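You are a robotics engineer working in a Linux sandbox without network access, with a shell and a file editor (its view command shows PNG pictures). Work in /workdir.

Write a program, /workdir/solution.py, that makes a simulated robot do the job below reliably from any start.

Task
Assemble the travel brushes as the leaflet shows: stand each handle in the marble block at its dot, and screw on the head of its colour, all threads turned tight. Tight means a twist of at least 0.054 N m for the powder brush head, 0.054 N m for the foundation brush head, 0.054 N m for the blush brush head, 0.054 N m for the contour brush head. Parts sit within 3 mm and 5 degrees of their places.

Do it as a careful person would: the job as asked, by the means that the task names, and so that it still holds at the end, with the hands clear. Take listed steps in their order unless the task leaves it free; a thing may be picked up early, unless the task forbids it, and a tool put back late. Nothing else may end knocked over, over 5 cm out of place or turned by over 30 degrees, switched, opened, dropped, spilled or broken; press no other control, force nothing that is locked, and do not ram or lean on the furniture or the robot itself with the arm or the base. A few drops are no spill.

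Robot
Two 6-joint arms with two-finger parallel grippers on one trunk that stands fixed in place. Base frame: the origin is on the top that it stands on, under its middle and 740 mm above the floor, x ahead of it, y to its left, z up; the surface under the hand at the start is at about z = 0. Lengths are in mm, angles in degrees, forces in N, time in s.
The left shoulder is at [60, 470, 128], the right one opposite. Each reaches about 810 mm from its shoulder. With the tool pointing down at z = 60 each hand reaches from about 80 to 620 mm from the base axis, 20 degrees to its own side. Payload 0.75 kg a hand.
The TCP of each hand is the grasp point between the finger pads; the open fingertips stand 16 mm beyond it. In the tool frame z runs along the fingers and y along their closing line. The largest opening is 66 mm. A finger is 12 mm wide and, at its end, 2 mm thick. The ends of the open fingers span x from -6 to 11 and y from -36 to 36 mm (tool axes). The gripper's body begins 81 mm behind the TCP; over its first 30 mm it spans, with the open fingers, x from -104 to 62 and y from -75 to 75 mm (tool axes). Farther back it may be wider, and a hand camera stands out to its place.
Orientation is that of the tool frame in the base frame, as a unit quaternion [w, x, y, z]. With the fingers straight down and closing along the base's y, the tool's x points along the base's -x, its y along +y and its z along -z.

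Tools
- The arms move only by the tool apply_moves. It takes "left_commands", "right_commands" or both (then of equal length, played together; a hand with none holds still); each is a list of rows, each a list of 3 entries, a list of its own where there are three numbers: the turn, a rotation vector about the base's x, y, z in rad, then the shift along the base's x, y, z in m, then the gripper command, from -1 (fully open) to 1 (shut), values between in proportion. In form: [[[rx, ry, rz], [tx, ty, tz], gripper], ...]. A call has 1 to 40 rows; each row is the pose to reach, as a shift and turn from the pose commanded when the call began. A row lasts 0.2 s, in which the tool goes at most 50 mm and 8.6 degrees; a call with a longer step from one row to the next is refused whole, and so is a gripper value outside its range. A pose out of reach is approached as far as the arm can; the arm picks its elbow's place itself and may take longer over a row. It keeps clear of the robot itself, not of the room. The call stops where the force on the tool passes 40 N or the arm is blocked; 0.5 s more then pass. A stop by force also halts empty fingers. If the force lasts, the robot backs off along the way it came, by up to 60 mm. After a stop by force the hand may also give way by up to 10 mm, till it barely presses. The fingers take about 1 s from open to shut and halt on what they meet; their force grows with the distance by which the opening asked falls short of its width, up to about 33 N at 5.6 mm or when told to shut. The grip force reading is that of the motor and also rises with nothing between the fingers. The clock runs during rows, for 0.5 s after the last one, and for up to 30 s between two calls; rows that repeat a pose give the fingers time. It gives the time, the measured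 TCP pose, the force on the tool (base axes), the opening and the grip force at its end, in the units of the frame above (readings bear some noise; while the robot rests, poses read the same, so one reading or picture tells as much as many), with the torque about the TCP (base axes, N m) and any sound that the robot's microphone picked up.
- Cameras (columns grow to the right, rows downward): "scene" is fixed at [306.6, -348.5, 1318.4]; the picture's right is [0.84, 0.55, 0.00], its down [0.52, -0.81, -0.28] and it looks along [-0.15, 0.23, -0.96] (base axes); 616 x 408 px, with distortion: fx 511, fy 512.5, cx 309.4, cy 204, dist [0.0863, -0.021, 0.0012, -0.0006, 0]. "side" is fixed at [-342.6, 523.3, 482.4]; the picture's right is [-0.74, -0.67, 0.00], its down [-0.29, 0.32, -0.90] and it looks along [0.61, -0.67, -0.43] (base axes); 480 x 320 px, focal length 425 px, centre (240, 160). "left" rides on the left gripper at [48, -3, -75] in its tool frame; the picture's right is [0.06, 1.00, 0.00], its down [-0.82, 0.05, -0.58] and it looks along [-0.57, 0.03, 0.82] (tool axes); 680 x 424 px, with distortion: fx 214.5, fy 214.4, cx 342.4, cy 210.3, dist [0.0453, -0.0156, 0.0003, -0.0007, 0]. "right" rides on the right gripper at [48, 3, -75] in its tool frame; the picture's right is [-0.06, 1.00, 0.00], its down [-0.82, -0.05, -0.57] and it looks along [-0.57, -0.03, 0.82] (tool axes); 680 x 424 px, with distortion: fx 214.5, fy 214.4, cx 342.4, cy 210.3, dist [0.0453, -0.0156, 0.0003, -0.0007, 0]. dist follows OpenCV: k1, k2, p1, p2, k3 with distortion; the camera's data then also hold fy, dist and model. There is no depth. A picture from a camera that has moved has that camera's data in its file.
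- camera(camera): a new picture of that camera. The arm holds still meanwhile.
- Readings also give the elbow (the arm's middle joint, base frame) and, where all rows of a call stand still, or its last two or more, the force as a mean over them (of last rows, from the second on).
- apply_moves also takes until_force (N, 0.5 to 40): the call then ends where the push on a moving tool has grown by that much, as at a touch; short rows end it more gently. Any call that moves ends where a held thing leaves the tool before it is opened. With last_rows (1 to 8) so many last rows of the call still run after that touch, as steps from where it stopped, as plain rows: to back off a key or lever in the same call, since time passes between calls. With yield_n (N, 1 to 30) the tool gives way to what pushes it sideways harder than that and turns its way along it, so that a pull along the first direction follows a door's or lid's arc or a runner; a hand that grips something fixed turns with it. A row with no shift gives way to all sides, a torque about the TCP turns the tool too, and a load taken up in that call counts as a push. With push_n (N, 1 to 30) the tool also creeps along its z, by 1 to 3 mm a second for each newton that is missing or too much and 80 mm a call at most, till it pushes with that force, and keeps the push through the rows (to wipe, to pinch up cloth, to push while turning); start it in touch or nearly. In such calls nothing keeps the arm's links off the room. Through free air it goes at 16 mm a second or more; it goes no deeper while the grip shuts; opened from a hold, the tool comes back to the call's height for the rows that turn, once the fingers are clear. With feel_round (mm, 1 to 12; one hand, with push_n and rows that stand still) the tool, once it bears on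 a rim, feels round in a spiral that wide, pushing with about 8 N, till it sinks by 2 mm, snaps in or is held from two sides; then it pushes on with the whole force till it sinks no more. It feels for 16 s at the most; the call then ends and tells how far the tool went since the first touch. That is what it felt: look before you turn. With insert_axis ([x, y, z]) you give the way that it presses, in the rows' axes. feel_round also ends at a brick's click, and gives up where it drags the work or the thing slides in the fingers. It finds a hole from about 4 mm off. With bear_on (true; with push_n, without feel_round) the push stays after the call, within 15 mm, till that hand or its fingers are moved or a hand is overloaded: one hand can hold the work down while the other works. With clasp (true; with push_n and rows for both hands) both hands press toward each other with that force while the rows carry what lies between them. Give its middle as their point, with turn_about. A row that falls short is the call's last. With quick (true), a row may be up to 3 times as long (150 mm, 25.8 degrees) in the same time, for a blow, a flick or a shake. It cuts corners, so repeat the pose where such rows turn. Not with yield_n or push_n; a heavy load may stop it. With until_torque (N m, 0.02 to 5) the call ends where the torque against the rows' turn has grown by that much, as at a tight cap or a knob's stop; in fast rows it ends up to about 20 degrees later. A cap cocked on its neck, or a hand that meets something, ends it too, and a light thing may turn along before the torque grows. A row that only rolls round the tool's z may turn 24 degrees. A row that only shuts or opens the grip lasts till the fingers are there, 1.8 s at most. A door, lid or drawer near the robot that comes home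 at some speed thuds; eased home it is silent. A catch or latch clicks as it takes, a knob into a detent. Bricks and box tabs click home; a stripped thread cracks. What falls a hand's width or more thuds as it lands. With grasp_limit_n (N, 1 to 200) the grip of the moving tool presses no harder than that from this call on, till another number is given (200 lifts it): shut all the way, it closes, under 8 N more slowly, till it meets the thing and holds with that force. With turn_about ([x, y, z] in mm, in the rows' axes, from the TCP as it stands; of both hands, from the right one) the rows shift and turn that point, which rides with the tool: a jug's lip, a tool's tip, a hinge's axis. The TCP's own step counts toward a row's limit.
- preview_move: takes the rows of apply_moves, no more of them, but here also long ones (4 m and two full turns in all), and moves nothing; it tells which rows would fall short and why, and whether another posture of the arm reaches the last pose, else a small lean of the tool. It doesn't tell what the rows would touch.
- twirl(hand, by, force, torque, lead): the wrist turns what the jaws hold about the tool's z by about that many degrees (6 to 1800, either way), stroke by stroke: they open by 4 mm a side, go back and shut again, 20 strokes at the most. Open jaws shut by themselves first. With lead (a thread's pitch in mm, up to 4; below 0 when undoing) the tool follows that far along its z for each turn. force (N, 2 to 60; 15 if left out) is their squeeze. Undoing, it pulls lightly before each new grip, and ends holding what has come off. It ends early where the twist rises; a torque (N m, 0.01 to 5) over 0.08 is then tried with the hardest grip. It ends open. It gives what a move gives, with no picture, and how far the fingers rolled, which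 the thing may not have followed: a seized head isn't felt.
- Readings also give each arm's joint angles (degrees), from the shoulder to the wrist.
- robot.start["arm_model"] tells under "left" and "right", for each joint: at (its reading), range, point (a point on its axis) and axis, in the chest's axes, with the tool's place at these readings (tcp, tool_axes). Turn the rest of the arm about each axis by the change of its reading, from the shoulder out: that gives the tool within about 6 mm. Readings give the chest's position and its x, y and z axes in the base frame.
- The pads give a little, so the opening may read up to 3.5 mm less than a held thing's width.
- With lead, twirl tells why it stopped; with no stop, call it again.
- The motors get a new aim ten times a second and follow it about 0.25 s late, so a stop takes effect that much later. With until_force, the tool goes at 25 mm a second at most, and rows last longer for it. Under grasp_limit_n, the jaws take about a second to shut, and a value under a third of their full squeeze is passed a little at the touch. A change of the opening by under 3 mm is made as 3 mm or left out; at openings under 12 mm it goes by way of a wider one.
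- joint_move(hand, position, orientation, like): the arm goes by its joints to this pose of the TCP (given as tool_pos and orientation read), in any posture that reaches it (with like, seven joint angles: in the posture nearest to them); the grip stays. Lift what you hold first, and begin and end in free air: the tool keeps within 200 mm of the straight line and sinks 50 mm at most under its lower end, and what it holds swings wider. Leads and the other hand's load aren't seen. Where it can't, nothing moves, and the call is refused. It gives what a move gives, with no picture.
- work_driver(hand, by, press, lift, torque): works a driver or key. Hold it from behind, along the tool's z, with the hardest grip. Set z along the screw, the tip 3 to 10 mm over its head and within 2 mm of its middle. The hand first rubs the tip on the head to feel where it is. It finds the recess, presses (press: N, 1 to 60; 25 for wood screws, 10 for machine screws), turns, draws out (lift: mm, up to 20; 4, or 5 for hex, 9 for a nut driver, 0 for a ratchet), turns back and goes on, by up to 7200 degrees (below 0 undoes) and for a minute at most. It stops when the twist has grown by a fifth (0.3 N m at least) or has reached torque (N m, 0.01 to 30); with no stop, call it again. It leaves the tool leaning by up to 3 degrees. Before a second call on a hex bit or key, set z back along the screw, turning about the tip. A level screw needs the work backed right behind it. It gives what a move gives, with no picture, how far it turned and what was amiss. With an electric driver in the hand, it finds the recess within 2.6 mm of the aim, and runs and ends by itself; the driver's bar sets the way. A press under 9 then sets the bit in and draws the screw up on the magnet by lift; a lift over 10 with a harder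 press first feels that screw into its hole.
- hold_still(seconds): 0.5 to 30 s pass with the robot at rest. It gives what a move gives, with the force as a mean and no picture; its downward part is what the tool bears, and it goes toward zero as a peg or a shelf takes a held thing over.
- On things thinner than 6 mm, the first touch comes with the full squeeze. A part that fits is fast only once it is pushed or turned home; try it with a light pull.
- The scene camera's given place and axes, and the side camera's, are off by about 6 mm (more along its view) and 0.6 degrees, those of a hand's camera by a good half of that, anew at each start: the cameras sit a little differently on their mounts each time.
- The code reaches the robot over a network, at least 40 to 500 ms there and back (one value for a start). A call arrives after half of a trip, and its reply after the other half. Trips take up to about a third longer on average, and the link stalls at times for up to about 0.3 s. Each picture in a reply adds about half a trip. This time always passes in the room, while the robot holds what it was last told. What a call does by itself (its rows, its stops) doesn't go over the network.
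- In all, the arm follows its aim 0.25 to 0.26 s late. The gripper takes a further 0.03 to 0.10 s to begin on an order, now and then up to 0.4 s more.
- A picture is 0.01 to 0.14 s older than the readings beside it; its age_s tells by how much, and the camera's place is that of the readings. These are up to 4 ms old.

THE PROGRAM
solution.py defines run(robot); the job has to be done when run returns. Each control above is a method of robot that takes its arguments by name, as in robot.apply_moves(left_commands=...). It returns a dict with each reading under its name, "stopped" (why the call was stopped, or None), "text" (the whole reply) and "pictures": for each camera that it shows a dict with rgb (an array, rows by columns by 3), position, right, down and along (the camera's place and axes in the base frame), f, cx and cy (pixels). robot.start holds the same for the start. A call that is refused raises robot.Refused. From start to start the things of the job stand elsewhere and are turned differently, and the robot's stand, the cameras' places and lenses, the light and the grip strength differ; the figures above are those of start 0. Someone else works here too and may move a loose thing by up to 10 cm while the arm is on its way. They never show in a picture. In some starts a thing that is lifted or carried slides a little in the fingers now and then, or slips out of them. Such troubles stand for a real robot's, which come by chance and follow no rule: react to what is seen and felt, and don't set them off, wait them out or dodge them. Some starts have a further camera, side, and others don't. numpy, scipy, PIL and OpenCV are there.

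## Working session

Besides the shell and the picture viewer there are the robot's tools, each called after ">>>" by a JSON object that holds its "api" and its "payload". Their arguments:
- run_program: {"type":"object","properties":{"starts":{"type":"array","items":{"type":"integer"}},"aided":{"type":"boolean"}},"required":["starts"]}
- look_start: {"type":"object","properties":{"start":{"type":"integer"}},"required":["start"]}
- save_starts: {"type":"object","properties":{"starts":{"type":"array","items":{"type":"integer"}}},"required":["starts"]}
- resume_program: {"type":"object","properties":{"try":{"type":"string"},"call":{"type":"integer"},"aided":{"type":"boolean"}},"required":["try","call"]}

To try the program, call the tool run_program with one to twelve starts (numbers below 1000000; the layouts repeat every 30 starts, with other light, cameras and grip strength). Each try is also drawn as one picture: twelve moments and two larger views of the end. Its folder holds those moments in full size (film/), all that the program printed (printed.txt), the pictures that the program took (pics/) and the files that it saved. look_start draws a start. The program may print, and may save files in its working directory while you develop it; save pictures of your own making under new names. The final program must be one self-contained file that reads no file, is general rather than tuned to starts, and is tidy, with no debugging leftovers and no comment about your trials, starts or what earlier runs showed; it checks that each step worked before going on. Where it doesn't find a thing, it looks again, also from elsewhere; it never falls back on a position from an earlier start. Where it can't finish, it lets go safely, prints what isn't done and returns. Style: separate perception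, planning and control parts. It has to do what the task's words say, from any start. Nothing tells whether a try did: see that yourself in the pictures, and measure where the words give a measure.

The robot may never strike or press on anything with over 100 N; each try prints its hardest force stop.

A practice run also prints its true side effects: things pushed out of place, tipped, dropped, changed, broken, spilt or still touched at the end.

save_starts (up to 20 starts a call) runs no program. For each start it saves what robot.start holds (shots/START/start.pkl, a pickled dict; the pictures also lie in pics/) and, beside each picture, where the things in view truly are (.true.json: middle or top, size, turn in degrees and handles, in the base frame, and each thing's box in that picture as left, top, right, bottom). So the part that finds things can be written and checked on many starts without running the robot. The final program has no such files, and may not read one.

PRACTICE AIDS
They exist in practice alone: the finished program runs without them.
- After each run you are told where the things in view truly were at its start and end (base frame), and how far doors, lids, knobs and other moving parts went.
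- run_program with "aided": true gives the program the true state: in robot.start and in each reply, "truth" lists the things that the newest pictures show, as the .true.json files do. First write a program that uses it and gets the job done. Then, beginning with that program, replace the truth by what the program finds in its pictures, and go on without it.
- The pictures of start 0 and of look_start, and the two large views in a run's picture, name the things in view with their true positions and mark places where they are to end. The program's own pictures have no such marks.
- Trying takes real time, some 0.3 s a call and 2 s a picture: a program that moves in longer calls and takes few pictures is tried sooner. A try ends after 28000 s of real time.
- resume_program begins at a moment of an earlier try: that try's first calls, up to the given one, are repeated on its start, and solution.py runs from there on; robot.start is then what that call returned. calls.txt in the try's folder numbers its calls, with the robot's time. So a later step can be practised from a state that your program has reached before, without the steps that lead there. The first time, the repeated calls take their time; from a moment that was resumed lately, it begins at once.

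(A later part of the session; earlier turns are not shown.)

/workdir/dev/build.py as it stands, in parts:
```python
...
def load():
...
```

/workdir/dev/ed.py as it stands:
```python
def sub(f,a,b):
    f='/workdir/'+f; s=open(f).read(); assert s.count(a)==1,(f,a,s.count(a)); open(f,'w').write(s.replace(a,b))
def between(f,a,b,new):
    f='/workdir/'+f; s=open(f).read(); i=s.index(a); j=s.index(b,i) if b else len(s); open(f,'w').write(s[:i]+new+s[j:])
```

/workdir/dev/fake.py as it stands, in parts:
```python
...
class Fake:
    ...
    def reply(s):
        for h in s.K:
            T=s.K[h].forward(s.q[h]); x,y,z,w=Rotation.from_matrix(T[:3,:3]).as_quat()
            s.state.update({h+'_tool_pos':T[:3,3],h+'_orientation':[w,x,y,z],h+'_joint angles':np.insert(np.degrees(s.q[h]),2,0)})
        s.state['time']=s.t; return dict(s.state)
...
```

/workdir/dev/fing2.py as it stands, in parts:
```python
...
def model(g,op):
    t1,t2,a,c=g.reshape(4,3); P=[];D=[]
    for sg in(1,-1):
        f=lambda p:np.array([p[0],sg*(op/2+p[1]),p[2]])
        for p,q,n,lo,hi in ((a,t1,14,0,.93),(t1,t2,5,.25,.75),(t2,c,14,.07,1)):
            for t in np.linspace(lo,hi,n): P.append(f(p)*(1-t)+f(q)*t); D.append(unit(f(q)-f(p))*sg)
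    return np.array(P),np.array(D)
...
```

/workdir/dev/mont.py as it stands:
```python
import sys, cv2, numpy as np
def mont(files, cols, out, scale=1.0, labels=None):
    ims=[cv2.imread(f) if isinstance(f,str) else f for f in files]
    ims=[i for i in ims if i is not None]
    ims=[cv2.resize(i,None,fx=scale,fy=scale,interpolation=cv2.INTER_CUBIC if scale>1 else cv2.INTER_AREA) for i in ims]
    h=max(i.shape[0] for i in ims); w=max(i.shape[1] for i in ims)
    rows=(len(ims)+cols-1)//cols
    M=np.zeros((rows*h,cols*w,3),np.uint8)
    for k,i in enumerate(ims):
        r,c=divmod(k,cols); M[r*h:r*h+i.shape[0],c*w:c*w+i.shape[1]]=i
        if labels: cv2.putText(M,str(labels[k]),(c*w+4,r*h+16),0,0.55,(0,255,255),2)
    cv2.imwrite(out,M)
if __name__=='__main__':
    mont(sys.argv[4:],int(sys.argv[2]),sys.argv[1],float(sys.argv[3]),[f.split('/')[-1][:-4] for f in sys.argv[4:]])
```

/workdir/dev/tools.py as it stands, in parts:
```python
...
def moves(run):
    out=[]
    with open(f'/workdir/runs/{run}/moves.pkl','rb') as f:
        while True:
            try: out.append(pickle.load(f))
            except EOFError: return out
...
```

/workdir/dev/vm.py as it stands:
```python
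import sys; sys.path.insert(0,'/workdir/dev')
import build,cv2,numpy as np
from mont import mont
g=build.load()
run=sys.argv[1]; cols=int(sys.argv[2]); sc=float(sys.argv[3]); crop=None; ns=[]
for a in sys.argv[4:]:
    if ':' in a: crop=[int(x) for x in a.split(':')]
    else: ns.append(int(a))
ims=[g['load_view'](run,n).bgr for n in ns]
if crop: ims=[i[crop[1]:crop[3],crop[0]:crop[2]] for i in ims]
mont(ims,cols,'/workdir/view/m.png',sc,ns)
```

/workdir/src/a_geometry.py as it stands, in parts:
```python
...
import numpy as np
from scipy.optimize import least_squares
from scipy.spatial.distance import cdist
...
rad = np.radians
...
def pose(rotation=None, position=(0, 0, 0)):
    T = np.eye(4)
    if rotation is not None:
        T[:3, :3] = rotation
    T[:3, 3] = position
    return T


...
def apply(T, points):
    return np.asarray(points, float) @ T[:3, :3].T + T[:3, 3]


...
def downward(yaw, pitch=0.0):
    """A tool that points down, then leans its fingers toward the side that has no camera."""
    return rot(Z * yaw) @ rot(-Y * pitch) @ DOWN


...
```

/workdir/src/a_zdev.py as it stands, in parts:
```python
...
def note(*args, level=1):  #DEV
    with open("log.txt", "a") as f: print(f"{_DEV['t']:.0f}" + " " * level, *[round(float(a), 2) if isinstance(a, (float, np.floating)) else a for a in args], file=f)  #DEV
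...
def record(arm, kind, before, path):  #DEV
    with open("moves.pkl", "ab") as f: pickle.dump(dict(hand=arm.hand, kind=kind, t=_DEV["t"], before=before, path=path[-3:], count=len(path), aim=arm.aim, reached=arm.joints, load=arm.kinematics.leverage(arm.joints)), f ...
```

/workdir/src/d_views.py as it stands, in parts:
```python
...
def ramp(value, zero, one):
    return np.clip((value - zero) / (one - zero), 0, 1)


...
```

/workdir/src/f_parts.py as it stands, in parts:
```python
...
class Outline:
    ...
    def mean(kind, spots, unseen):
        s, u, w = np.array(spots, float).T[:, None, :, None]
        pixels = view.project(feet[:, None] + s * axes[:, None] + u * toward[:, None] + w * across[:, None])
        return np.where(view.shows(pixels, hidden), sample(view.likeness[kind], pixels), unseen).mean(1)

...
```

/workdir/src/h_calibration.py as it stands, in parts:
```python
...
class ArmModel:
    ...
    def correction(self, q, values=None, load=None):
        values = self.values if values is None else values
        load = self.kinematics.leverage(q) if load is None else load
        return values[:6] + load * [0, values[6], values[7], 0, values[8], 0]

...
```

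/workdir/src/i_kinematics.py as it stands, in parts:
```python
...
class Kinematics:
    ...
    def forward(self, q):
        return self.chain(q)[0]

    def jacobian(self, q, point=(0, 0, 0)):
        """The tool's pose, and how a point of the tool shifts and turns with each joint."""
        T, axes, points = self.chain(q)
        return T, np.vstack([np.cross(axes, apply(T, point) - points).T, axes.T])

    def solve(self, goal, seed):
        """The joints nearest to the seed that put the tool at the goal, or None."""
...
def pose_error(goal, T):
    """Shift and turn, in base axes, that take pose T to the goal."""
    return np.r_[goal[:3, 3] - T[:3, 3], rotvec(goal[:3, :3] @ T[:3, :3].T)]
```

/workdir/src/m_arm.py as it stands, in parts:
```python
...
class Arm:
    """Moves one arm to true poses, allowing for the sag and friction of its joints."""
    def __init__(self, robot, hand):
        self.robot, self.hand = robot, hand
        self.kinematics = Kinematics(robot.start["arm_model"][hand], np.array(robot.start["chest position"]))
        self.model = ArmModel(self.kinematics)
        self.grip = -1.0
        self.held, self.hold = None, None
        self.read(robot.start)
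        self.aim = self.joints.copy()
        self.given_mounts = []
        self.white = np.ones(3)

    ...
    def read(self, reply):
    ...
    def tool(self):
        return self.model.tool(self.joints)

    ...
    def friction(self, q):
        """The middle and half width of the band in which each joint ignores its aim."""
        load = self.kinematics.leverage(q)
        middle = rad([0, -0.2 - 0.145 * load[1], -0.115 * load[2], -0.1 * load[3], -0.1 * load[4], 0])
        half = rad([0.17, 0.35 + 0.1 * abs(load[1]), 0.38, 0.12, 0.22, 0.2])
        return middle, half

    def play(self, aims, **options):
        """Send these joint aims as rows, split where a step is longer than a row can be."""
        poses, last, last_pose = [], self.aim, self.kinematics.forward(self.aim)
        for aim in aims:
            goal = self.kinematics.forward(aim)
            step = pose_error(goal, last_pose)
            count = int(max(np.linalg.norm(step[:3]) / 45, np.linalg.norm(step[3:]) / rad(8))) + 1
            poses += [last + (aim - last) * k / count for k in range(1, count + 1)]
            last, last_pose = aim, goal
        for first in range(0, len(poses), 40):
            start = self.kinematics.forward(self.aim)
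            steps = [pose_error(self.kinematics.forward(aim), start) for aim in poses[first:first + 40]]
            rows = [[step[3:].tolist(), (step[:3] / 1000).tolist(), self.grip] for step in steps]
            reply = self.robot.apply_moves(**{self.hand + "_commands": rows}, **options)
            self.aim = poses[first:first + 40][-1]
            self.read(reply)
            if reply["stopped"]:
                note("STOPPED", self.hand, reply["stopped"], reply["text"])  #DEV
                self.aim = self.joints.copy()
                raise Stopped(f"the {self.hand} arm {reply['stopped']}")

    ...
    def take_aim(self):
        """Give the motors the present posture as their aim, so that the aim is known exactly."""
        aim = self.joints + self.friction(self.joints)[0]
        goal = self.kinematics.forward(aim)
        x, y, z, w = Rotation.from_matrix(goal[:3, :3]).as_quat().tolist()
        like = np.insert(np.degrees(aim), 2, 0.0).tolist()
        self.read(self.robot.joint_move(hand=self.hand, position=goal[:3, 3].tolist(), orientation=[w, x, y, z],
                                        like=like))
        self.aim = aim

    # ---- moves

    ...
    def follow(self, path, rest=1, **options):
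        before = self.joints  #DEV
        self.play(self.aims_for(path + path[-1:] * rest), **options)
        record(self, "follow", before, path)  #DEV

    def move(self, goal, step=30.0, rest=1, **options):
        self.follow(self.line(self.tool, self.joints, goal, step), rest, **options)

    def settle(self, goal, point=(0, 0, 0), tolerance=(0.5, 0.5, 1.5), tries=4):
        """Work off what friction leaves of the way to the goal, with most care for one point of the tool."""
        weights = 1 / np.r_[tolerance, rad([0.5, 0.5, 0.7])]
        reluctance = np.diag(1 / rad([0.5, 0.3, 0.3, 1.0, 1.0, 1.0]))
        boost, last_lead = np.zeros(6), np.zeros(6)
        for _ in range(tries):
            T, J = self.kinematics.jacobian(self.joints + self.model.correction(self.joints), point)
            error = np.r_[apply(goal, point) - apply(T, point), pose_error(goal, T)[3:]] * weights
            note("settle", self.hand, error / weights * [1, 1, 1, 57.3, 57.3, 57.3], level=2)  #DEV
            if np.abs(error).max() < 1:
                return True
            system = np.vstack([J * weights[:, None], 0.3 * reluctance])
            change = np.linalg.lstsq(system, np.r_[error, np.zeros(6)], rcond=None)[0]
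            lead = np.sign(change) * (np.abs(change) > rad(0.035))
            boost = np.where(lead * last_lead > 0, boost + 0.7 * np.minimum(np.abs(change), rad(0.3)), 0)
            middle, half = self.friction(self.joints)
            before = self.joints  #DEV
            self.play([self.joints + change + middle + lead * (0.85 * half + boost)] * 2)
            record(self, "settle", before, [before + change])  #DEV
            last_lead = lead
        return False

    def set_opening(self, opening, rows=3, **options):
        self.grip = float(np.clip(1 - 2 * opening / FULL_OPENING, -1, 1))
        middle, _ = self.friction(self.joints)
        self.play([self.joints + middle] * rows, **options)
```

View /workdir/view/m.png

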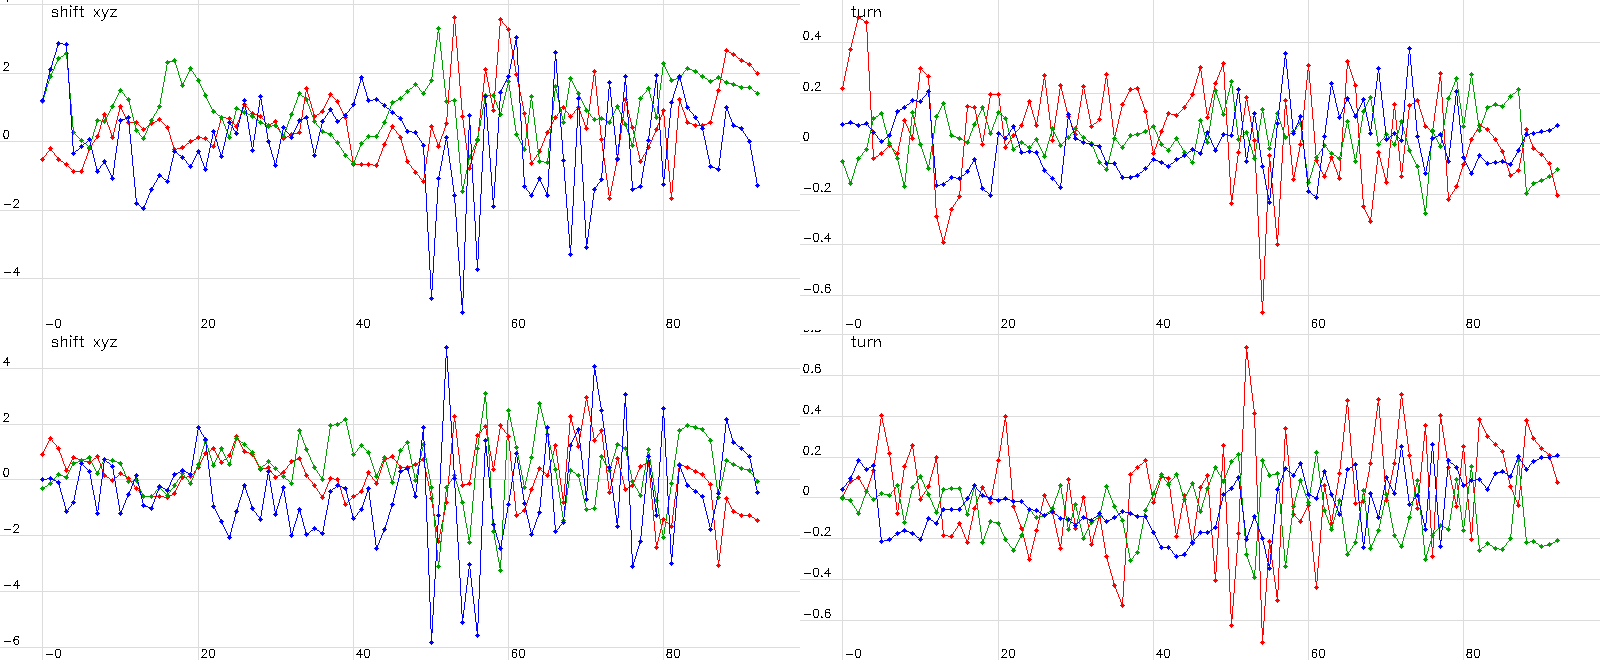

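```bash
cd /workdir && python3 - <<'E'
import sys; sys.path.insert(0,'dev')
from ed import *
sub('src/a_geometry.py','import least_squares','import least_squares, lsq_linear')
sub('src/m_arm.py','''        self.aim = self.joints.copy()
        self.given_mounts''','''        self.aim = self.joints.copy()
        self.slack = np.zeros(6)
        self.given_mounts''')
sub('src/m_arm.py','''        half = rad([0.17, 0.35 + 0.1 * abs(load[1]), 0.38, 0.12, 0.22, 0.2])''','''        half = rad([0.13, 0.35 + 0.1 * abs(load[1]), 0.33, 0.1, 0.22, 0.18])''')
between('src/m_arm.py','''            self.aim = poses[first''','''            if reply["stopped"]''','''            before = self.aim - self.joints
            turned = self.joints
            self.aim = poses[first:first + 40][-1]
            self.read(reply)
            half = self.friction(self.joints)[1]
            self.slack = np.clip(self.slack + self.aim - self.joints - before, -half, half)
            moved = self.joints - turned
            self.slack += (np.sign(moved) * half - self.slack) * ramp(np.abs(moved), rad(0.06), rad(0.16))
''')
sub('src/m_arm.py','''        self.aim = aim

''','''        self.aim, self.slack = aim, np.zeros(6)

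''')
sub('src/m_arm.py','''        record(self, "follow", before, path)  #DEV''','''        record(self, "follow", before, path)  #DEV
        if len(path) > 1:
            self.slack = np.tanh((path[-1] - path[-2]) / rad(0.04)) * self.friction(self.joints)[1]''')
between('src/m_arm.py','    def settle','    def set_opening','''    def miss(self, goal, point):
        """The shift of this point of the tool, and the turn, that are left to the goal."""
        return np.r_[apply(goal, point) - apply(self.tool, point), pose_error(goal, self.tool)[3:]]

    def nudge(self, goal, point=(0, 0, 0), tolerance=(0.4, 0.4, 1.5)):
        """A short step, made as a change of the present aims. The shoulder, with its wide band, is not reversed."""
        weights = 1 / np.r_[tolerance, rad([0.6, 0.6, 0.8])]
        J = self.kinematics.jacobian(self.joints + self.model.correction(self.joints), point)[1]
        half = self.friction(self.joints)[1]
        system = np.vstack([J * weights[:, None], 0.1 * np.eye(6) / rad([1, 1, 1, 1, 1, 1])])
        wanted = np.r_[self.miss(goal, point) * weights, np.zeros(6)]
        change = np.linalg.lstsq(system, wanted, rcond=None)[0]
        if change[1] * self.slack[1] < 0 and abs(change[1]) < rad(0.5):
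            change = np.insert(np.linalg.lstsq(np.delete(system, 1, 1), wanted, rcond=None)[0], 1, 0.0)
        take_up = (np.sign(change) * half - self.slack) * ramp(np.abs(change), rad(0.02), rad(0.08))
        before = self.joints  #DEV
        self.play([self.aim + change + 0.7 * take_up])
        record(self, "settle", before, [before + change])  #DEV
        note("nudge", self.hand, self.miss(goal, point) * [1, 1, 1, 57.3, 57.3, 57.3], level=2)  #DEV

    def settle(self, goal, point=(0, 0, 0), tolerance=(0.4, 0.4, 1.5), tries=4):
        """Work off what friction leaves of the way to the goal, with most care for one point of the tool."""
        for _ in range(tries):
            if np.all(np.abs(self.miss(goal, point)) < np.r_[tolerance, rad([0.8, 0.8, 1.2])]):
                break
            self.nudge(goal, point, tolerance)

''')
E
cat > dev/exp5.py <<'E'
def run(robot):
    R=Arm(robot,'right'); R.take_aim(); out=[]; P=np.array([0,0,45.])
    def at(x,y,z): return pose(downward(rad(30)),(x,y,z))
    for size,rows,n in((20,1,6),(20,10,6),(5,1,10),(5,5,10),(1.5,1,10)):
        R.move(at(200,-40,260)); R.move(at(200,-40,240),step=10); z=240
        for k in range(n):
            q=R.model.solve(at(200,-40,z),R.joints); z-=size; q1=R.model.solve(at(200,-40,z),R.joints)
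            e0=R.miss(at(200,-40,z+size),P); R.play([R.aim+(q1-q)*(i+1)/rows for i in range(rows)]); out.append(((size,rows),R.miss(at(200,-40,z),P)-e0))
    for x,y in((200,-40),(290,30),(150,-80),(280,-150),(240,40),(300,-60),(180,10),(250,-20)):
        R.move(at(x-20,y,200)); R.move(at(x,y,162),step=15); out.append(('move',R.miss(at(x,y,162),P)))
        for i,z in enumerate((158,155,153,153,153,151,149,147,143)):
            R.nudge(at(x,y,z),P); out.append((('nudge',i),R.miss(at(x,y,z),P)))
    pickle.dump(out,open('out.pkl','wb'))
E
python3 dev/build.py dev/exp5.py
```

```text
(no output)
```

>>> {"api": "run_program", "payload": {"starts": [20], "aided": true}}

```text
start 20: the program crashed; ended at 75 s after 64 calls; force stops 0; side effects: none; picture: runs/013_start20/film.png
truly, at the start (base frame, mm): marble block middle [209.0, -31.0, 18.0], turned 16.0 degrees; pink brush handle middle [197.0, 183.0, 19.0], turned -121.0 degrees; teal brush handle middle [243.0, 260.0, 19.0], turned -121.0 degrees; black brush handle middle [173.0, 144.0, 19.0], turned -121.0 degrees; purple brush handle middle [220.0, 221.0, 19.0], turned -121.0 degrees; powder brush head middle [291.0, -310.0, 33.0], turned -83.0 degrees; foundation brush head middle [211.0, -240.0, 30.0], turned -83.0 degrees; blush brush head middle [280.0, -231.0, 29.0], turned -83.0 degrees; contour brush head middle [221.0, -319.0, 26.0], turned -83.0 degrees; handle tray middle [210.0, 201.0, 6.0], turned -121.0 degrees; leaflet middle [476.0, -81.0, 133.0], turned -98.0 degrees; brush head tray middle [251.0, -275.0, 6.0], turned -83.0 degrees; lilac pyjama shorts middle [289.0, 474.0, 34.0], its own corners (two of the hem, then the upper outer ends) [[279.0, 428.0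, 1.0], [408.0, 437.0, 1.0], [407.0, 541.0, 5.0], [259.0, 567.0, 2.0]], the middle of its top edge [365.0, 494.0, 1.0], 18% lying open
truly, at the end (base frame, mm): marble block middle [209.0, -31.0, 18.0], turned 16.0 degrees; pink brush handle middle [197.0, 183.0, 19.0], turned -121.0 degrees; teal brush handle middle [243.0, 260.0, 19.0], turned -121.0 degrees; black brush handle middle [173.0, 144.0, 19.0], turned -121.0 degrees; purple brush handle middle [220.0, 221.0, 19.0], turned -121.0 degrees; powder brush head middle [291.0, -310.0, 33.0], turned -83.0 degrees; foundation brush head middle [211.0, -240.0, 30.0], turned -83.0 degrees; blush brush head middle [280.0, -231.0, 29.0], turned -83.0 degrees; contour brush head middle [221.0, -319.0, 26.0], turned -83.0 degrees; handle tray middle [210.0, 201.0, 6.0], turned -121.0 degrees; brush head tray middle [251.0, -275.0, 6.0], turned -83.0 degrees; leaflet middle [476.0, -81.0, 133.0], turned -98.0 degrees; lilac pyjama shorts middle [289.0, 474.0, 34.0], its own corners (two of the hem, then the upper outer ends) [[279.0, 428.0, 1.0], [408.0, 437.0, 1.0], [407.0, 541.0, 5.0], [259.0, 567.0, 2.0]], the middle of its top edge [365.0, 494.0, 1.0], 18% lying open
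Traceback (most recent call last):
  File "solution.py", line 1640, in run
    R.move(at(x-20,y,200)); R.move(at(x,y,162),step=15); out.append(('move',R.miss(at(x,y,162),P)))
    ~~~~~~^^^^^^^^^^^^^^^^
  File "solution.py", line 1367, in move
    self.follow(self.line(self.tool, self.joints, goal, step), rest, **options)
                ~~~~~~~~~^^^^^^^^^^^^^^^^^^^^^^^^^^^^^^^^^^^^
  File "solution.py", line 1355, in line
    raise Trouble(f"the {self.hand} arm does not reach")
<run_path>.Trouble: the right arm does not reach
```

```bash
cd /workdir && cat > dev/an5.py <<'E'
import pickle,numpy as np,sys
np.set_printoptions(precision=2,suppress=True,linewidth=200)
out=pickle.load(open(f'runs/{sys.argv[1]}/out.pkl','rb'))
for tag in dict.fromkeys(o[0] for o in out):
    a=np.array([o[1] for o in out if o[0]==tag])*[1,1,1,57.3,57.3,57.3]; print(tag,'rms',np.sqrt((a**2).mean(0)),'mean z',a[:,2].mean().round(2),'lateral',np.hypot(a[:,0],a[:,1]))
E
python3 dev/an5.py 013_start20
```

```text
Traceback (most recent call last):
  File "/workdir/dev/an5.py", line 3, in <module>
    out=pickle.load(open(f'runs/{sys.argv[1]}/out.pkl','rb'))
                    ~~~~^^^^^^^^^^^^^^^^^^^^^^^^^^^^^^^^^^^^
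FileNotFoundError: [Errno 2] No such file or directory: 'runs/013_start20/out.pkl'
```

```bash
cd /workdir && sed -i 's/(200,-40),(290,30),(150,-80),(280,-150),(240,40),(300,-60),(180,10),(250,-20)/(200,-40),(280,10),(150,-80),(280,-150),(240,20),(300,-60),(180,10),(250,-20)/; s/at(x-20,y,200)/at(x-20,y-15,190)/' dev/exp5.py && python3 dev/build.py dev/exp5.py
```

```text
(no output)
```

>>> {"api": "run_program", "payload": {"starts": [20], "aided": true}}

```text
start 20: the program crashed; ended at 108 s after 98 calls; force stops 1, the hardest at 40 N; side effects: none; picture: runs/014_start20/film.png
truly, at the start (base frame, mm): marble block middle [209.0, -31.0, 18.0], turned 16.0 degrees; pink brush handle middle [197.0, 183.0, 19.0], turned -121.0 degrees; teal brush handle middle [243.0, 260.0, 19.0], turned -121.0 degrees; black brush handle middle [173.0, 144.0, 19.0], turned -121.0 degrees; purple brush handle middle [220.0, 221.0, 19.0], turned -121.0 degrees; powder brush head middle [291.0, -310.0, 33.0], turned -83.0 degrees; foundation brush head middle [211.0, -240.0, 30.0], turned -83.0 degrees; blush brush head middle [280.0, -231.0, 29.0], turned -83.0 degrees; contour brush head middle [221.0, -319.0, 26.0], turned -83.0 degrees; handle tray middle [210.0, 201.0, 6.0], turned -121.0 degrees; leaflet middle [476.0, -81.0, 133.0], turned -98.0 degrees; brush head tray middle [251.0, -275.0, 6.0], turned -83.0 degrees; lilac pyjama shorts middle [289.0, 474.0, 34.0], its own corners (two of the hem, then the upper outer ends) [[279.0, 428.0, 1.0], [408.0, 437.0, 1.0], [407.0, 541.0, 5.0], [259.0, 567.0, 2.0]], the middle of its top edge [365.0, 494.0, 1.0], 18% lying open
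truly, at the end (base frame, mm): marble block middle [209.0, -31.0, 18.0], turned 16.0 degrees; pink brush handle middle [197.0, 183.0, 19.0], turned -121.0 degrees; teal brush handle middle [243.0, 260.0, 19.0], turned -121.0 degrees; black brush handle middle [173.0, 144.0, 19.0], turned -121.0 degrees; purple brush handle middle [220.0, 221.0, 19.0], turned -121.0 degrees; powder brush head middle [291.0, -310.0, 33.0], turned -83.0 degrees; foundation brush head middle [211.0, -240.0, 30.0], turned -83.0 degrees; blush brush head middle [280.0, -231.0, 29.0], turned -83.0 degrees; contour brush head middle [221.0, -319.0, 26.0], turned -83.0 degrees; leaflet middle [476.0, -81.0, 133.0], turned -98.0 degrees; handle tray middle [210.0, 201.0, 6.0], turned -121.0 degrees; brush head tray middle [251.0, -275.0, 6.0], turned -83.0 degrees; lilac pyjama shorts middle [289.0, 474.0, 34.0], its own corners (two of the hem, then the upper outer ends) [[279.0, 428.0, 1.0], [408.0, 437.0, 1.0], [407.0, 541.0, 5.0], [259.0, 567.0, 2.0]], the middle of its top edge [365.0, 494.0, 1.0], 18% lying open
Traceback (most recent call last):
  File "solution.py", line 1640, in run
    R.move(at(x-20,y-15,190)); R.move(at(x,y,162),step=15); out.append(('move',R.miss(at(x,y,162),P)))
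    ~~~~~~^^^^^^^^^^^^^^^^^^^
  File "solution.py", line 1367, in move
    self.follow(self.line(self.tool, self.joints, goal, step), rest, **options)
    ~~~~~~~~~~~^^^^^^^^^^^^^^^^^^^^^^^^^^^^^^^^^^^^^^^^^^^^^^^^^^^^^^^^^^^^^^^^
  File "solution.py", line 1361, in follow
    self.play(self.aims_for(path + path[-1:] * rest), **options)
    ~~~~~~~~~^^^^^^^^^^^^^^^^^^^^^^^^^^^^^^^^^^^^^^^^^^^^^^^^^^^
  File "solution.py", line 1322, in play
    raise Stopped(f"the {self.hand} arm {reply['stopped']}")
<run_path>.Stopped: the right arm stopped in row 7 (right hand): the force on the tool passed its limit at 40 N (the readings are from after the stop) (hand on the other arm); the commanded pose is now the measured one
```

```bash
cd /workdir && python3 dev/an5.py 014_start20
```

```text
Traceback (most recent call last):
  File "/workdir/dev/an5.py", line 3, in <module>
    out=pickle.load(open(f'runs/{sys.argv[1]}/out.pkl','rb'))
                    ~~~~^^^^^^^^^^^^^^^^^^^^^^^^^^^^^^^^^^^^
FileNotFoundError: [Errno 2] No such file or directory: 'runs/014_start20/out.pkl'
```

```bash
cd /workdir && sed -i "s/^    R=Arm(robot,'right'); R.take_aim();/    L=Arm(robot,'left'); L.take_aim(); L.move(pose(downward(rad(-20)),(330,370,230)))\n&/" dev/exp5.py && python3 dev/build.py dev/exp5.py
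```

```text
(no output)
```

>>> {"api": "run_program", "payload": {"starts": [20], "aided": true}}

```text
start 20: the program ran to its end; ended at 148 s after 143 calls; force stops 0; side effects: none; picture: runs/015_start20/film.png
truly, at the start (base frame, mm): marble block middle [209.0, -31.0, 18.0], turned 16.0 degrees; pink brush handle middle [197.0, 183.0, 19.0], turned -121.0 degrees; teal brush handle middle [243.0, 260.0, 19.0], turned -121.0 degrees; black brush handle middle [173.0, 144.0, 19.0], turned -121.0 degrees; purple brush handle middle [220.0, 221.0, 19.0], turned -121.0 degrees; powder brush head middle [291.0, -310.0, 33.0], turned -83.0 degrees; foundation brush head middle [211.0, -240.0, 30.0], turned -83.0 degrees; blush brush head middle [280.0, -231.0, 29.0], turned -83.0 degrees; contour brush head middle [221.0, -319.0, 26.0], turned -83.0 degrees; handle tray middle [210.0, 201.0, 6.0], turned -121.0 degrees; leaflet middle [476.0, -81.0, 133.0], turned -98.0 degrees; brush head tray middle [251.0, -275.0, 6.0], turned -83.0 degrees; lilac pyjama shorts middle [289.0, 474.0, 34.0], its own corners (two of the hem, then the upper outer ends) [[279.0, 428.0, 1.0], [408.0, 437.0, 1.0], [407.0, 541.0, 5.0], [259.0, 567.0, 2.0]], the middle of its top edge [365.0, 494.0, 1.0], 18% lying open
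truly, at the end (base frame, mm): marble block middle [209.0, -31.0, 18.0], turned 16.0 degrees; pink brush handle middle [197.0, 183.0, 19.0], turned -121.0 degrees; teal brush handle middle [243.0, 260.0, 19.0], turned -121.0 degrees; black brush handle middle [173.0, 144.0, 19.0], turned -121.0 degrees; purple brush handle middle [220.0, 221.0, 19.0], turned -121.0 degrees; powder brush head middle [291.0, -310.0, 33.0], turned -83.0 degrees; foundation brush head middle [211.0, -240.0, 30.0], turned -83.0 degrees; blush brush head middle [280.0, -231.0, 29.0], turned -83.0 degrees; contour brush head middle [221.0, -319.0, 26.0], turned -83.0 degrees; leaflet middle [476.0, -81.0, 133.0], turned -98.0 degrees; lilac pyjama shorts middle [289.0, 474.0, 34.0], its own corners (two of the hem, then the upper outer ends) [[279.0, 428.0, 1.0], [408.0, 437.0, 1.0], [407.0, 541.0, 5.0], [259.0, 567.0, 2.0]], the middle of its top edge [365.0, 494.0, 1.0], 18% lying open; handle tray middle [210.0, 201.0, 6.0], turned -121.0 degrees; brush head tray middle [251.0, -275.0, 6.0], turned -83.0 degrees
```

```bash
cd /workdir && python3 dev/an5.py 015_start20
```

```text
(20, 1) rms [0.45 1.13 3.79 0.5  0.15 0.04] mean z -2.45 lateral [0.24 1.51 0.88 0.24 1.75 1.65]
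(20, 10) rms [0.7  0.87 3.63 0.46 0.16 0.02] mean z -2.62 lateral [1.45 0.49 0.86 1.36 0.81 1.37]
(5, 1) rms [0.26 0.45 0.83 0.11 0.04 0.03] mean z 0.53 lateral [0.92 0.05 0.34 0.74 0.73 0.54 0.03 0.1  0.42 0.45]
(5, 5) rms [0.26 0.61 1.24 0.14 0.04 0.01] mean z -0.3 lateral [0.82 0.62 0.09 0.07 0.47 0.79 0.66 0.28 1.37 0.27]
(1.5, 1) rms [0.16 0.5  1.1  0.1  0.04 0.01] mean z 0.25 lateral [0.49 0.3  0.4  0.35 0.79 0.3  0.18 0.55 0.54 0.91]
move rms [0.92 0.8  1.32 0.14 0.08 0.15] mean z -0.52 lateral [1.28 1.44 2.1  0.66 0.9  0.84 0.85 1.04]
('nudge', 0) rms [1.12 1.62 1.82 0.35 0.19 0.2 ] mean z -0.68 lateral [0.68 0.99 1.7  1.38 2.85 2.32 2.38 2.39]
('nudge', 1) rms [0.74 0.85 1.22 0.25 0.11 0.15] mean z -0.06 lateral [2.07 1.02 1.63 0.66 0.23 0.11 0.81 1.06]
('nudge', 2) rms [0.51 0.57 0.74 0.23 0.12 0.16] mean z 0.32 lateral [1.12 0.58 0.87 0.18 0.44 1.04 0.93 0.44]
('nudge', 3) rms [0.74 0.71 1.15 0.36 0.2  0.16] mean z 0.72 lateral [0.42 0.82 2.25 0.39 1.09 0.17 0.33 1.01]
('nudge', 4) rms [0.5  0.84 1.26 0.22 0.15 0.16] mean z 0.59 lateral [2.1  0.67 0.62 1.24 0.51 0.4  0.46 0.46]
('nudge', 5) rms [0.52 1.32 1.45 0.27 0.17 0.14] mean z -0.64 lateral [0.6  0.69 3.42 1.16 1.02 0.95 0.47 0.41]
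('nudge', 6) rms [0.79 1.09 1.5  0.23 0.2  0.18] mean z -0.58 lateral [0.76 0.37 2.07 2.52 1.01 0.83 0.5  1.11]
('nudge', 7) rms [0.54 1.12 1.48 0.36 0.15 0.18] mean z 0.43 lateral [0.36 0.67 1.71 1.05 1.09 2.43 0.53 0.63]
('nudge', 8) rms [0.66 0.62 2.17 0.26 0.18 0.1 ] mean z 0.58 lateral [0.76 1.02 1.34 0.24 0.67 0.98 1.16 0.55]
```

```bash
cd /workdir && python3 - <<'E'
import sys; sys.path.insert(0,'dev')
from fake import *
K=Fake(20).K['right']
M=[m for m in moves('015_start20') if m['hand']=='right'][10:]; D=np.degrees
for a,b in list(zip(M,M[1:]))[22:55]:
    da=pose_error(K.forward(b['aim']),K.forward(a['aim']))[:3]
    print(b['kind'][0],'want',D(b['path'][-1]-b['before'])[:5],'daim',D(b['aim']-a['aim'])[:5],'got',D(b['reached']-b['before'])[:5],'aim-q',D(b['aim']-b['reached'])[:5],np.linalg.norm(da).round(1))
E
```

```text
f want [-2.54  4.02  0.18  0.05 -4.31] daim [-2.64  5.85 -0.75  0.04 -4.41] got [-2.29  3.55  0.34 -0.02 -4.13] aim-q [-0.36  0.19 -0.83  0.1  -0.37] 46.7
s want [-0.25  0.59  0.44  0.07 -0.91] daim [-0.25  0.59  0.84  0.1  -0.91] got [-0.44  0.71  0.01  0.18 -0.74] aim-q [-0.16  0.08  0.01  0.02 -0.55] 8.6
s want [ 0.19  0.01  0.85 -0.11 -0.71] daim [ 0.38  0.01  0.85 -0.25 -0.71] got [ 0.09 -0.    1.05 -0.26 -1.18] aim-q [ 0.12  0.08 -0.19  0.03 -0.07] 5.0
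s want [0.1  0.08 0.09 0.15 0.1 ] daim [0.1  0.08 0.09 0.29 0.41] got [0.08 0.15 0.26 0.18 0.08] aim-q [ 0.14  0.01 -0.37  0.14  0.26] 2.7
s want [ 0.02  0.   -0.26 -0.03  0.13] daim [ 0.02  0.   -0.73 -0.07  0.19] got [ 0.13  0.15 -0.01  0.03  0.27] aim-q [ 0.03 -0.14 -1.08  0.04  0.18] 4.6
s want [-0.11  0.   -0.45 -0.07  0.09] daim [-0.27  0.   -0.45 -0.12  0.09] got [-0.03 -0.05 -0.53 -0.09  0.11] aim-q [-0.21 -0.09 -0.99  0.01  0.16] 3.7
s want [-0.08  0.    0.53  0.02 -0.57] daim [-0.08  0.    1.    0.03 -0.87] got [-0.05  0.06  0.05 -0.01 -0.77] aim-q [-0.24 -0.15 -0.05  0.04  0.06] 5.3
s want [-0.03  0.    0.79  0.03 -0.19] daim [-0.03  0.    0.79  0.05 -0.19] got [-0.01  0.33  0.4   0.05 -0.22] aim-q [-0.26 -0.48  0.34  0.04  0.09] 5.0
s want [-0.02  0.    0.35 -0.02  0.03] daim [-0.02  0.    0.35 -0.02  0.08] got [-0.05 -0.    0.64  0.01  0.06] aim-q [-0.23 -0.48  0.05  0.02  0.11] 2.6
s want [ 0.03  0.    0.48 -0.02 -1.02] daim [ 0.06  0.    0.48 -0.03 -1.04] got [-0.02  0.04  0.34  0.01 -0.53] aim-q [-0.16 -0.52  0.18 -0.02 -0.4 ] 2.8
f want [-20.2   -8.35   1.81  -0.05   5.99] daim [-20.16  -9.59   0.89   0.01   6.57] got [-19.93  -8.26   2.24   0.04   5.74] aim-q [-0.38 -1.84 -1.17 -0.05  0.43] 150.2
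f want [-1.52  5.13 -1.66 -0.09 -3.74] daim [-1.25  6.71 -1.23 -0.09 -4.37] got [-1.42  4.92 -1.58 -0.2  -3.7 ] aim-q [-0.22 -0.04 -0.83  0.06 -0.24] 47.0
s want [-0.11  0.37  0.5   0.11 -0.77] daim [-0.11  0.37  0.96  0.22 -0.77] got [-0.09  0.2   0.34  0.09 -0.89] aim-q [-0.24  0.13 -0.2   0.19 -0.11] 7.6
s want [-0.02  0.28  0.59  0.02 -0.42] daim [-0.02  0.28  0.59  0.02 -0.42] got [-0.    0.16  0.34 -0.04 -0.26] aim-q [-0.25  0.25  0.05  0.26 -0.28] 5.1
s want [-0.01  0.21  0.53  0.06 -0.53] daim [-0.01  0.21  0.53  0.06 -0.53] got [-0.01  0.26  0.56  0.02 -0.6 ] aim-q [-0.25  0.2   0.02  0.3  -0.21] 4.2
s want [-0.    0.   -0.09  0.04  0.14] daim [-0.    0.   -0.55  0.04  0.44] got [-0.14  0.11  0.07  0.29  0.01] aim-q [-0.11  0.08 -0.6   0.04  0.22] 3.0
s want [ 0.14  0.   -0.3  -0.25  0.29] daim [ 0.31  0.   -0.37 -0.39  0.3 ] got [-0.01  0.02 -0.05 -0.18  0.21] aim-q [ 0.2   0.07 -0.93 -0.17  0.31] 2.2
s want [ 0.15  0.    0.11 -0.07 -0.38] daim [ 0.15  0.    0.57 -0.07 -0.69] got [ 0.01  0.02 -0.01 -0.01 -0.02] aim-q [ 0.35  0.04 -0.35 -0.23 -0.37] 3.0
s want [ 0.14  0.    0.47 -0.06 -0.82] daim [ 0.14  0.    0.53 -0.06 -0.82] got [ 0.31  0.17  0.02 -0.4  -0.84] aim-q [ 0.17 -0.13  0.16  0.11 -0.35] 2.8
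s want [-0.17  0.    0.62  0.33 -0.22] daim [-0.35  0.    0.62  0.47 -0.22] got [-0.22  0.04  0.57  0.52 -0.37] aim-q [ 0.04 -0.17  0.22  0.06 -0.19] 3.9
s want [ 0.05  0.03  0.75 -0.18 -0.75] daim [ 0.13  0.03  0.75 -0.32 -0.75] got [-0.07  0.22  0.35  0.04 -0.29] aim-q [ 0.24 -0.36  0.62 -0.3  -0.65] 4.1
f want [ 16.01  22.71 -43.32  -0.22  20.35] daim [ 15.88  22.67 -44.68   0.02  21.18] got [ 15.79  22.96 -44.01  -0.25  20.92] aim-q [ 0.33 -0.64 -0.05 -0.04 -0.39] 175.9
f want [-1.33  4.98 -2.89  0.03 -2.21] daim [-1.77  5.2  -3.59  0.09 -2.01] got [-1.41  5.06 -2.94  0.   -2.12] aim-q [-0.03 -0.5  -0.69  0.05 -0.29] 38.8
s want [ 0.08  0.    0.68  0.03 -0.67] daim [ 0.26  0.    1.14  0.04 -0.67] got [ 0.04  0.1   0.22 -0.04 -0.9 ] aim-q [ 0.2  -0.6   0.23  0.13 -0.06] 6.6
s want [ 0.05  0.    0.85  0.07 -0.14] daim [ 0.06  0.    0.85  0.07 -0.14] got [ 0.05  0.09  1.08  0.04 -0.31] aim-q [ 0.2  -0.7   0.    0.16  0.11] 5.0
s want [-0.01  0.   -0.01  0.03 -0.05] daim [-0.01  0.   -0.01  0.03 -0.05] got [0.   0.03 0.02 0.01 0.03] aim-q [ 0.2  -0.72 -0.02  0.18  0.02] 0.2
s want [-0.01  0.   -0.07  0.02 -0.05] daim [-0.01  0.   -0.42  0.02 -0.05] got [ 0.01 -0.03 -0.08  0.2   0.09] aim-q [ 0.18 -0.7  -0.36 -0.01 -0.12] 2.7
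s want [-0.02  0.    0.05 -0.19 -0.18] daim [-0.02  0.    0.21 -0.33 -0.29] got [ 0.03 -0.01 -0.01 -0.23 -0.01] aim-q [ 0.13 -0.69 -0.14 -0.11 -0.4 ] 1.7
s want [-0.05  0.    0.47  0.04 -0.55] daim [-0.1   0.    0.61  0.08 -0.55] got [ 0.01  0.06  0.23 -0.21 -0.52] aim-q [ 0.02 -0.75  0.23  0.18 -0.42] 3.2
s want [-0.06 -0.53  1.44  0.25 -1.1 ] daim [-0.08 -2.14  1.44  0.39 -1.1 ] got [ 0.02 -0.02  0.97  0.31 -0.76] aim-q [-0.08 -2.87  0.7   0.25 -0.77] 12.1
s want [-0.08 -0.53  0.88 -0.06 -0.75] daim [-0.08 -0.65  0.88 -0.16 -0.75] got [ 0.02 -0.74  1.49 -0.01 -1.35] aim-q [-0.18 -2.79  0.09  0.1  -0.18] 2.0
s want [-0.1   0.    0.52 -0.05 -0.48] daim [-0.1   0.    0.52 -0.07 -0.48] got [-0.21 -0.04  0.39  0.04 -0.4 ] aim-q [-0.06 -2.75  0.21 -0.01 -0.26] 2.9
f want [ -8.83 -16.5   18.08  -0.1   -1.35] daim [ -8.88 -15.92  17.68  -0.15  -0.91] got [ -8.81 -16.08  17.51  -0.22  -1.15] aim-q [-0.13 -2.59  0.38  0.06 -0.02] 111.3
```

```bash
cd /workdir && cat > dev/fric.py <<'E'
import sys; sys.path.insert(0,'dev')
from tools import *
D=np.degrees
runs=sys.argv[1:]
for j in range(6):
    rows=[]
    for k,run in enumerate(runs):
        for m in moves(run):
            if m['kind']!='follow' or m['count']<2: continue
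            last=D(m['path'][-1]-m['path'][-2])[j]; d=D(m['reached']-m['before'])[j]
            if abs(last)>.3 and abs(d)>.8 and np.abs(D(m['reached']-m['path'][-1])).max()<1.2: rows.append((2*k+(m['hand']=='right'),np.sign(last),m['load'][j],D(m['aim']-m['reached'])[j],last))
    r=np.array(rows); A=np.c_[np.ones(len(r)),r[:,2],r[:,1],r[:,1]*np.abs(r[:,2]),r[:,4]]; x=np.linalg.lstsq(np.vstack([A,.05*np.eye(5)]),np.r_[r[:,3],np.zeros(5)],rcond=None)[0]; e=r[:,3]-A@x
    print('j',j+1,len(r),'mid0,mid1,half0,half1,speed',x.round(3).tolist(),'sd',e.std().round(2),'load',r[:,2].min().round(1),r[:,2].max().round(1))
    print('    per arm mid',np.array([(e[(r[:,0]==k)&(r[:,1]>0)].mean()+e[(r[:,0]==k)&(r[:,1]<0)].mean())/2 for k in np.unique(r[:,0])]),'half',np.array([(e[(r[:,0]==k)&(r[:,1]>0)].mean()-e[(r[:,0]==k)&(r[:,1]<0)].mean())/2 for k in np.unique(r[:,0])]))
E
python3 dev/fric.py 011_start9 011_start20 011_start7 2>/dev/null
```

```text
j 1 77 mid0,mid1,half0,half1,speed [-0.017, -0.0, 0.099, 0.0, 0.024] sd 0.15 load 0.0 0.0
    per arm mid [ 0.06 -0.03 -0.02 -0.07  0.03 -0.02] half [-0.01 -0.01 -0.05  0.08 -0.02  0.05]
j 2 109 mid0,mid1,half0,half1,speed [-0.009, -0.186, 0.401, 0.097, 0.008] sd 0.18 load 2.9 8.9
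    per arm mid [ 0.03 -0.1  -0.04 -0.08  0.06  0.02] half [ 0.02  0.07  0.04  0.03 -0.06  0.01]
j 3 109 mid0,mid1,half0,half1,speed [-0.094, -0.066, 0.463, -0.044, 0.036] sd 0.26 load 2.8 4.3
    per arm mid [-0.02  0.08  0.08 -0.   -0.01 -0.08] half [-0.05 -0.03  0.    0.14 -0.01 -0.02]
j 4 53 mid0,mid1,half0,half1,speed [0.029, -0.329, 0.017, 0.421, 0.034] sd 0.22 load -0.3 0.2
    per arm mid [ 0.05 -0.21  0.03  0.08 -0.02  0.06] half [ 0.02  0.01 -0.08  0.15  0.04 -0.11]
j 5 113 mid0,mid1,half0,half1,speed [-0.035, -0.138, 0.153, 0.124, 0.012] sd 0.21 load -0.7 0.5
    per arm mid [-0.   -0.05  0.03  0.08 -0.02  0.03] half [-0.08  0.01  0.04  0.07 -0.    0.  ]
j 6 89 mid0,mid1,half0,half1,speed [0.005, -1.054, 0.149, 3.495, 0.02] sd 0.23 load -0.0 0.0
    per arm mid [ 0.05  0.07 -0.15 -0.01  0.04 -0.07] half [-0.01  0.01 -0.19  0.12 -0.02  0.04]
```

```bash
cd /workdir && awk '/===== purple/{n++} n==1' runs/011_start7/log.txt | head -20 | sed 's/the [a-z]* handle//; s/array//g; s/  */ /g' | cut -c1-130;  grep -h "grip left\|before centring" runs/01[01]_start*/log.txt | grep -A1 "grip left" | grep -v "^--" | paste - - | cut -c1-120; python3 dev/vm.py 011_start7 4 1.3 27 38 39 40 190:0:490:300
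```

```text
202 ===== purple
202 lean 0.0
202 route left 19 20.0 [np.float64(52.6), np.float64(43.3)] [ 63.36 -8.92 128.93 -1.56 60.45 -112.08]
210 view 37 left [185.42 227.03 86.3 ] 40.0
210 follow 1.00/0.89 raw [ 0.64 1.46 1.13 -0.69 -0.65 0.18] at [164.81 225.65 19.51] sd [2.65 0.17 0.54]
212 view 38 left [186.41 225.74 55.88] 37.1
212 follow 1.00/0.89 raw [-0.15 -0.46 0.22 0.02 -0.04 0.24] at [164.98 226.11 19.3 ] sd [1.7 0.14 0.42]
214 settle left [-0.77 1.18 -0.92 0.06 0.25 0.01]
214 settle left [-0.78 0.89 -0.73 0.11 -0.01 0.04]
216 grip left 15.0
216 hold before centring [-21.66 -1.02 10.96] [ 1. -0. 0.01]
217 view 39 left [186.33 226.74 65.33] 15.7
217 follow 0.22/0.21 raw [-1.03 0.11 -0.2 -0.14 -0.02 0.07] at [164.62 225.45 53.82] sd [1.18 0.17 0.46]
217 follow 0.90/0.33 raw [-6.09 -0.04 -5.11 0.51 -6.23 0.02] at [160.2 225.34 50.45] sd [1.52 0.21 0.49]
217 hold SLID [-26.15 -0.04 14.92] [56.88 -0.47 6.88]
217 route left 31 31.0 [np.float64(32.0), np.float64(27.9)] [ 63.01 19.82 109.92 143.27 53.34 27.32]
230 view 40 left [239.59 -72.39 224.44] 15.0
230 follow 0.50/0.34 raw [-2.67 0.18 -0.89 0.18 -0.63 0.05] at [239.7 -91.88 199.76] sd [1.06 0.19 0.29]
230 follow 0.52/0.43 raw [-1.72 0.35 -0.87 -0.04 -6.9 0.22] at [239.6 -91.31 199.65] sd [1.73 0.19 0.4 ]
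230 hold [-26.9 0.13 16.3 ] [56.8 -0.62 7.51]
69  grip left 15.0	69  hold before centring [-21.16   0.45  10.47] [1.   0.   0.02]
71  grip left 15.0	71  hold before centring [-21.35  -0.02  14.26] [ 0.99 -0.   -0.11]
88  grip left 15.2	88  hold before centring [-21.08  -0.94  10.44] [1.   0.   0.01]
177  grip left 14.8	177  hold before centring [-20.51   0.14   8.92] [ 1.   -0.    0.06]
269  grip left 14.8	269  hold before centring [-22.53   0.38  10.72] [1.   0.   0.02]
69  grip left 15.0	69  hold before centring [-21.42   0.13  10.71] [ 1. -0.  0.]
72  grip left 15.0	72  hold before centring [-21.14  -0.09  14.45] [ 0.99 -0.   -0.12]
146  grip left 15.0	146  hold before centring [-20.52  -0.74  11.02] [1.   0.   0.03]
216  grip left 15.0	216  hold before centring [-21.66  -1.02  10.96] [ 1.   -0.    0.01]
89  grip left 15.2	89  hold before centring [-21.62   0.3   11.13] [1. 0. 0.]
177  grip left 14.8	177  hold before centring [-21.29  -0.37  11.19] [ 1.   -0.    0.01]
```

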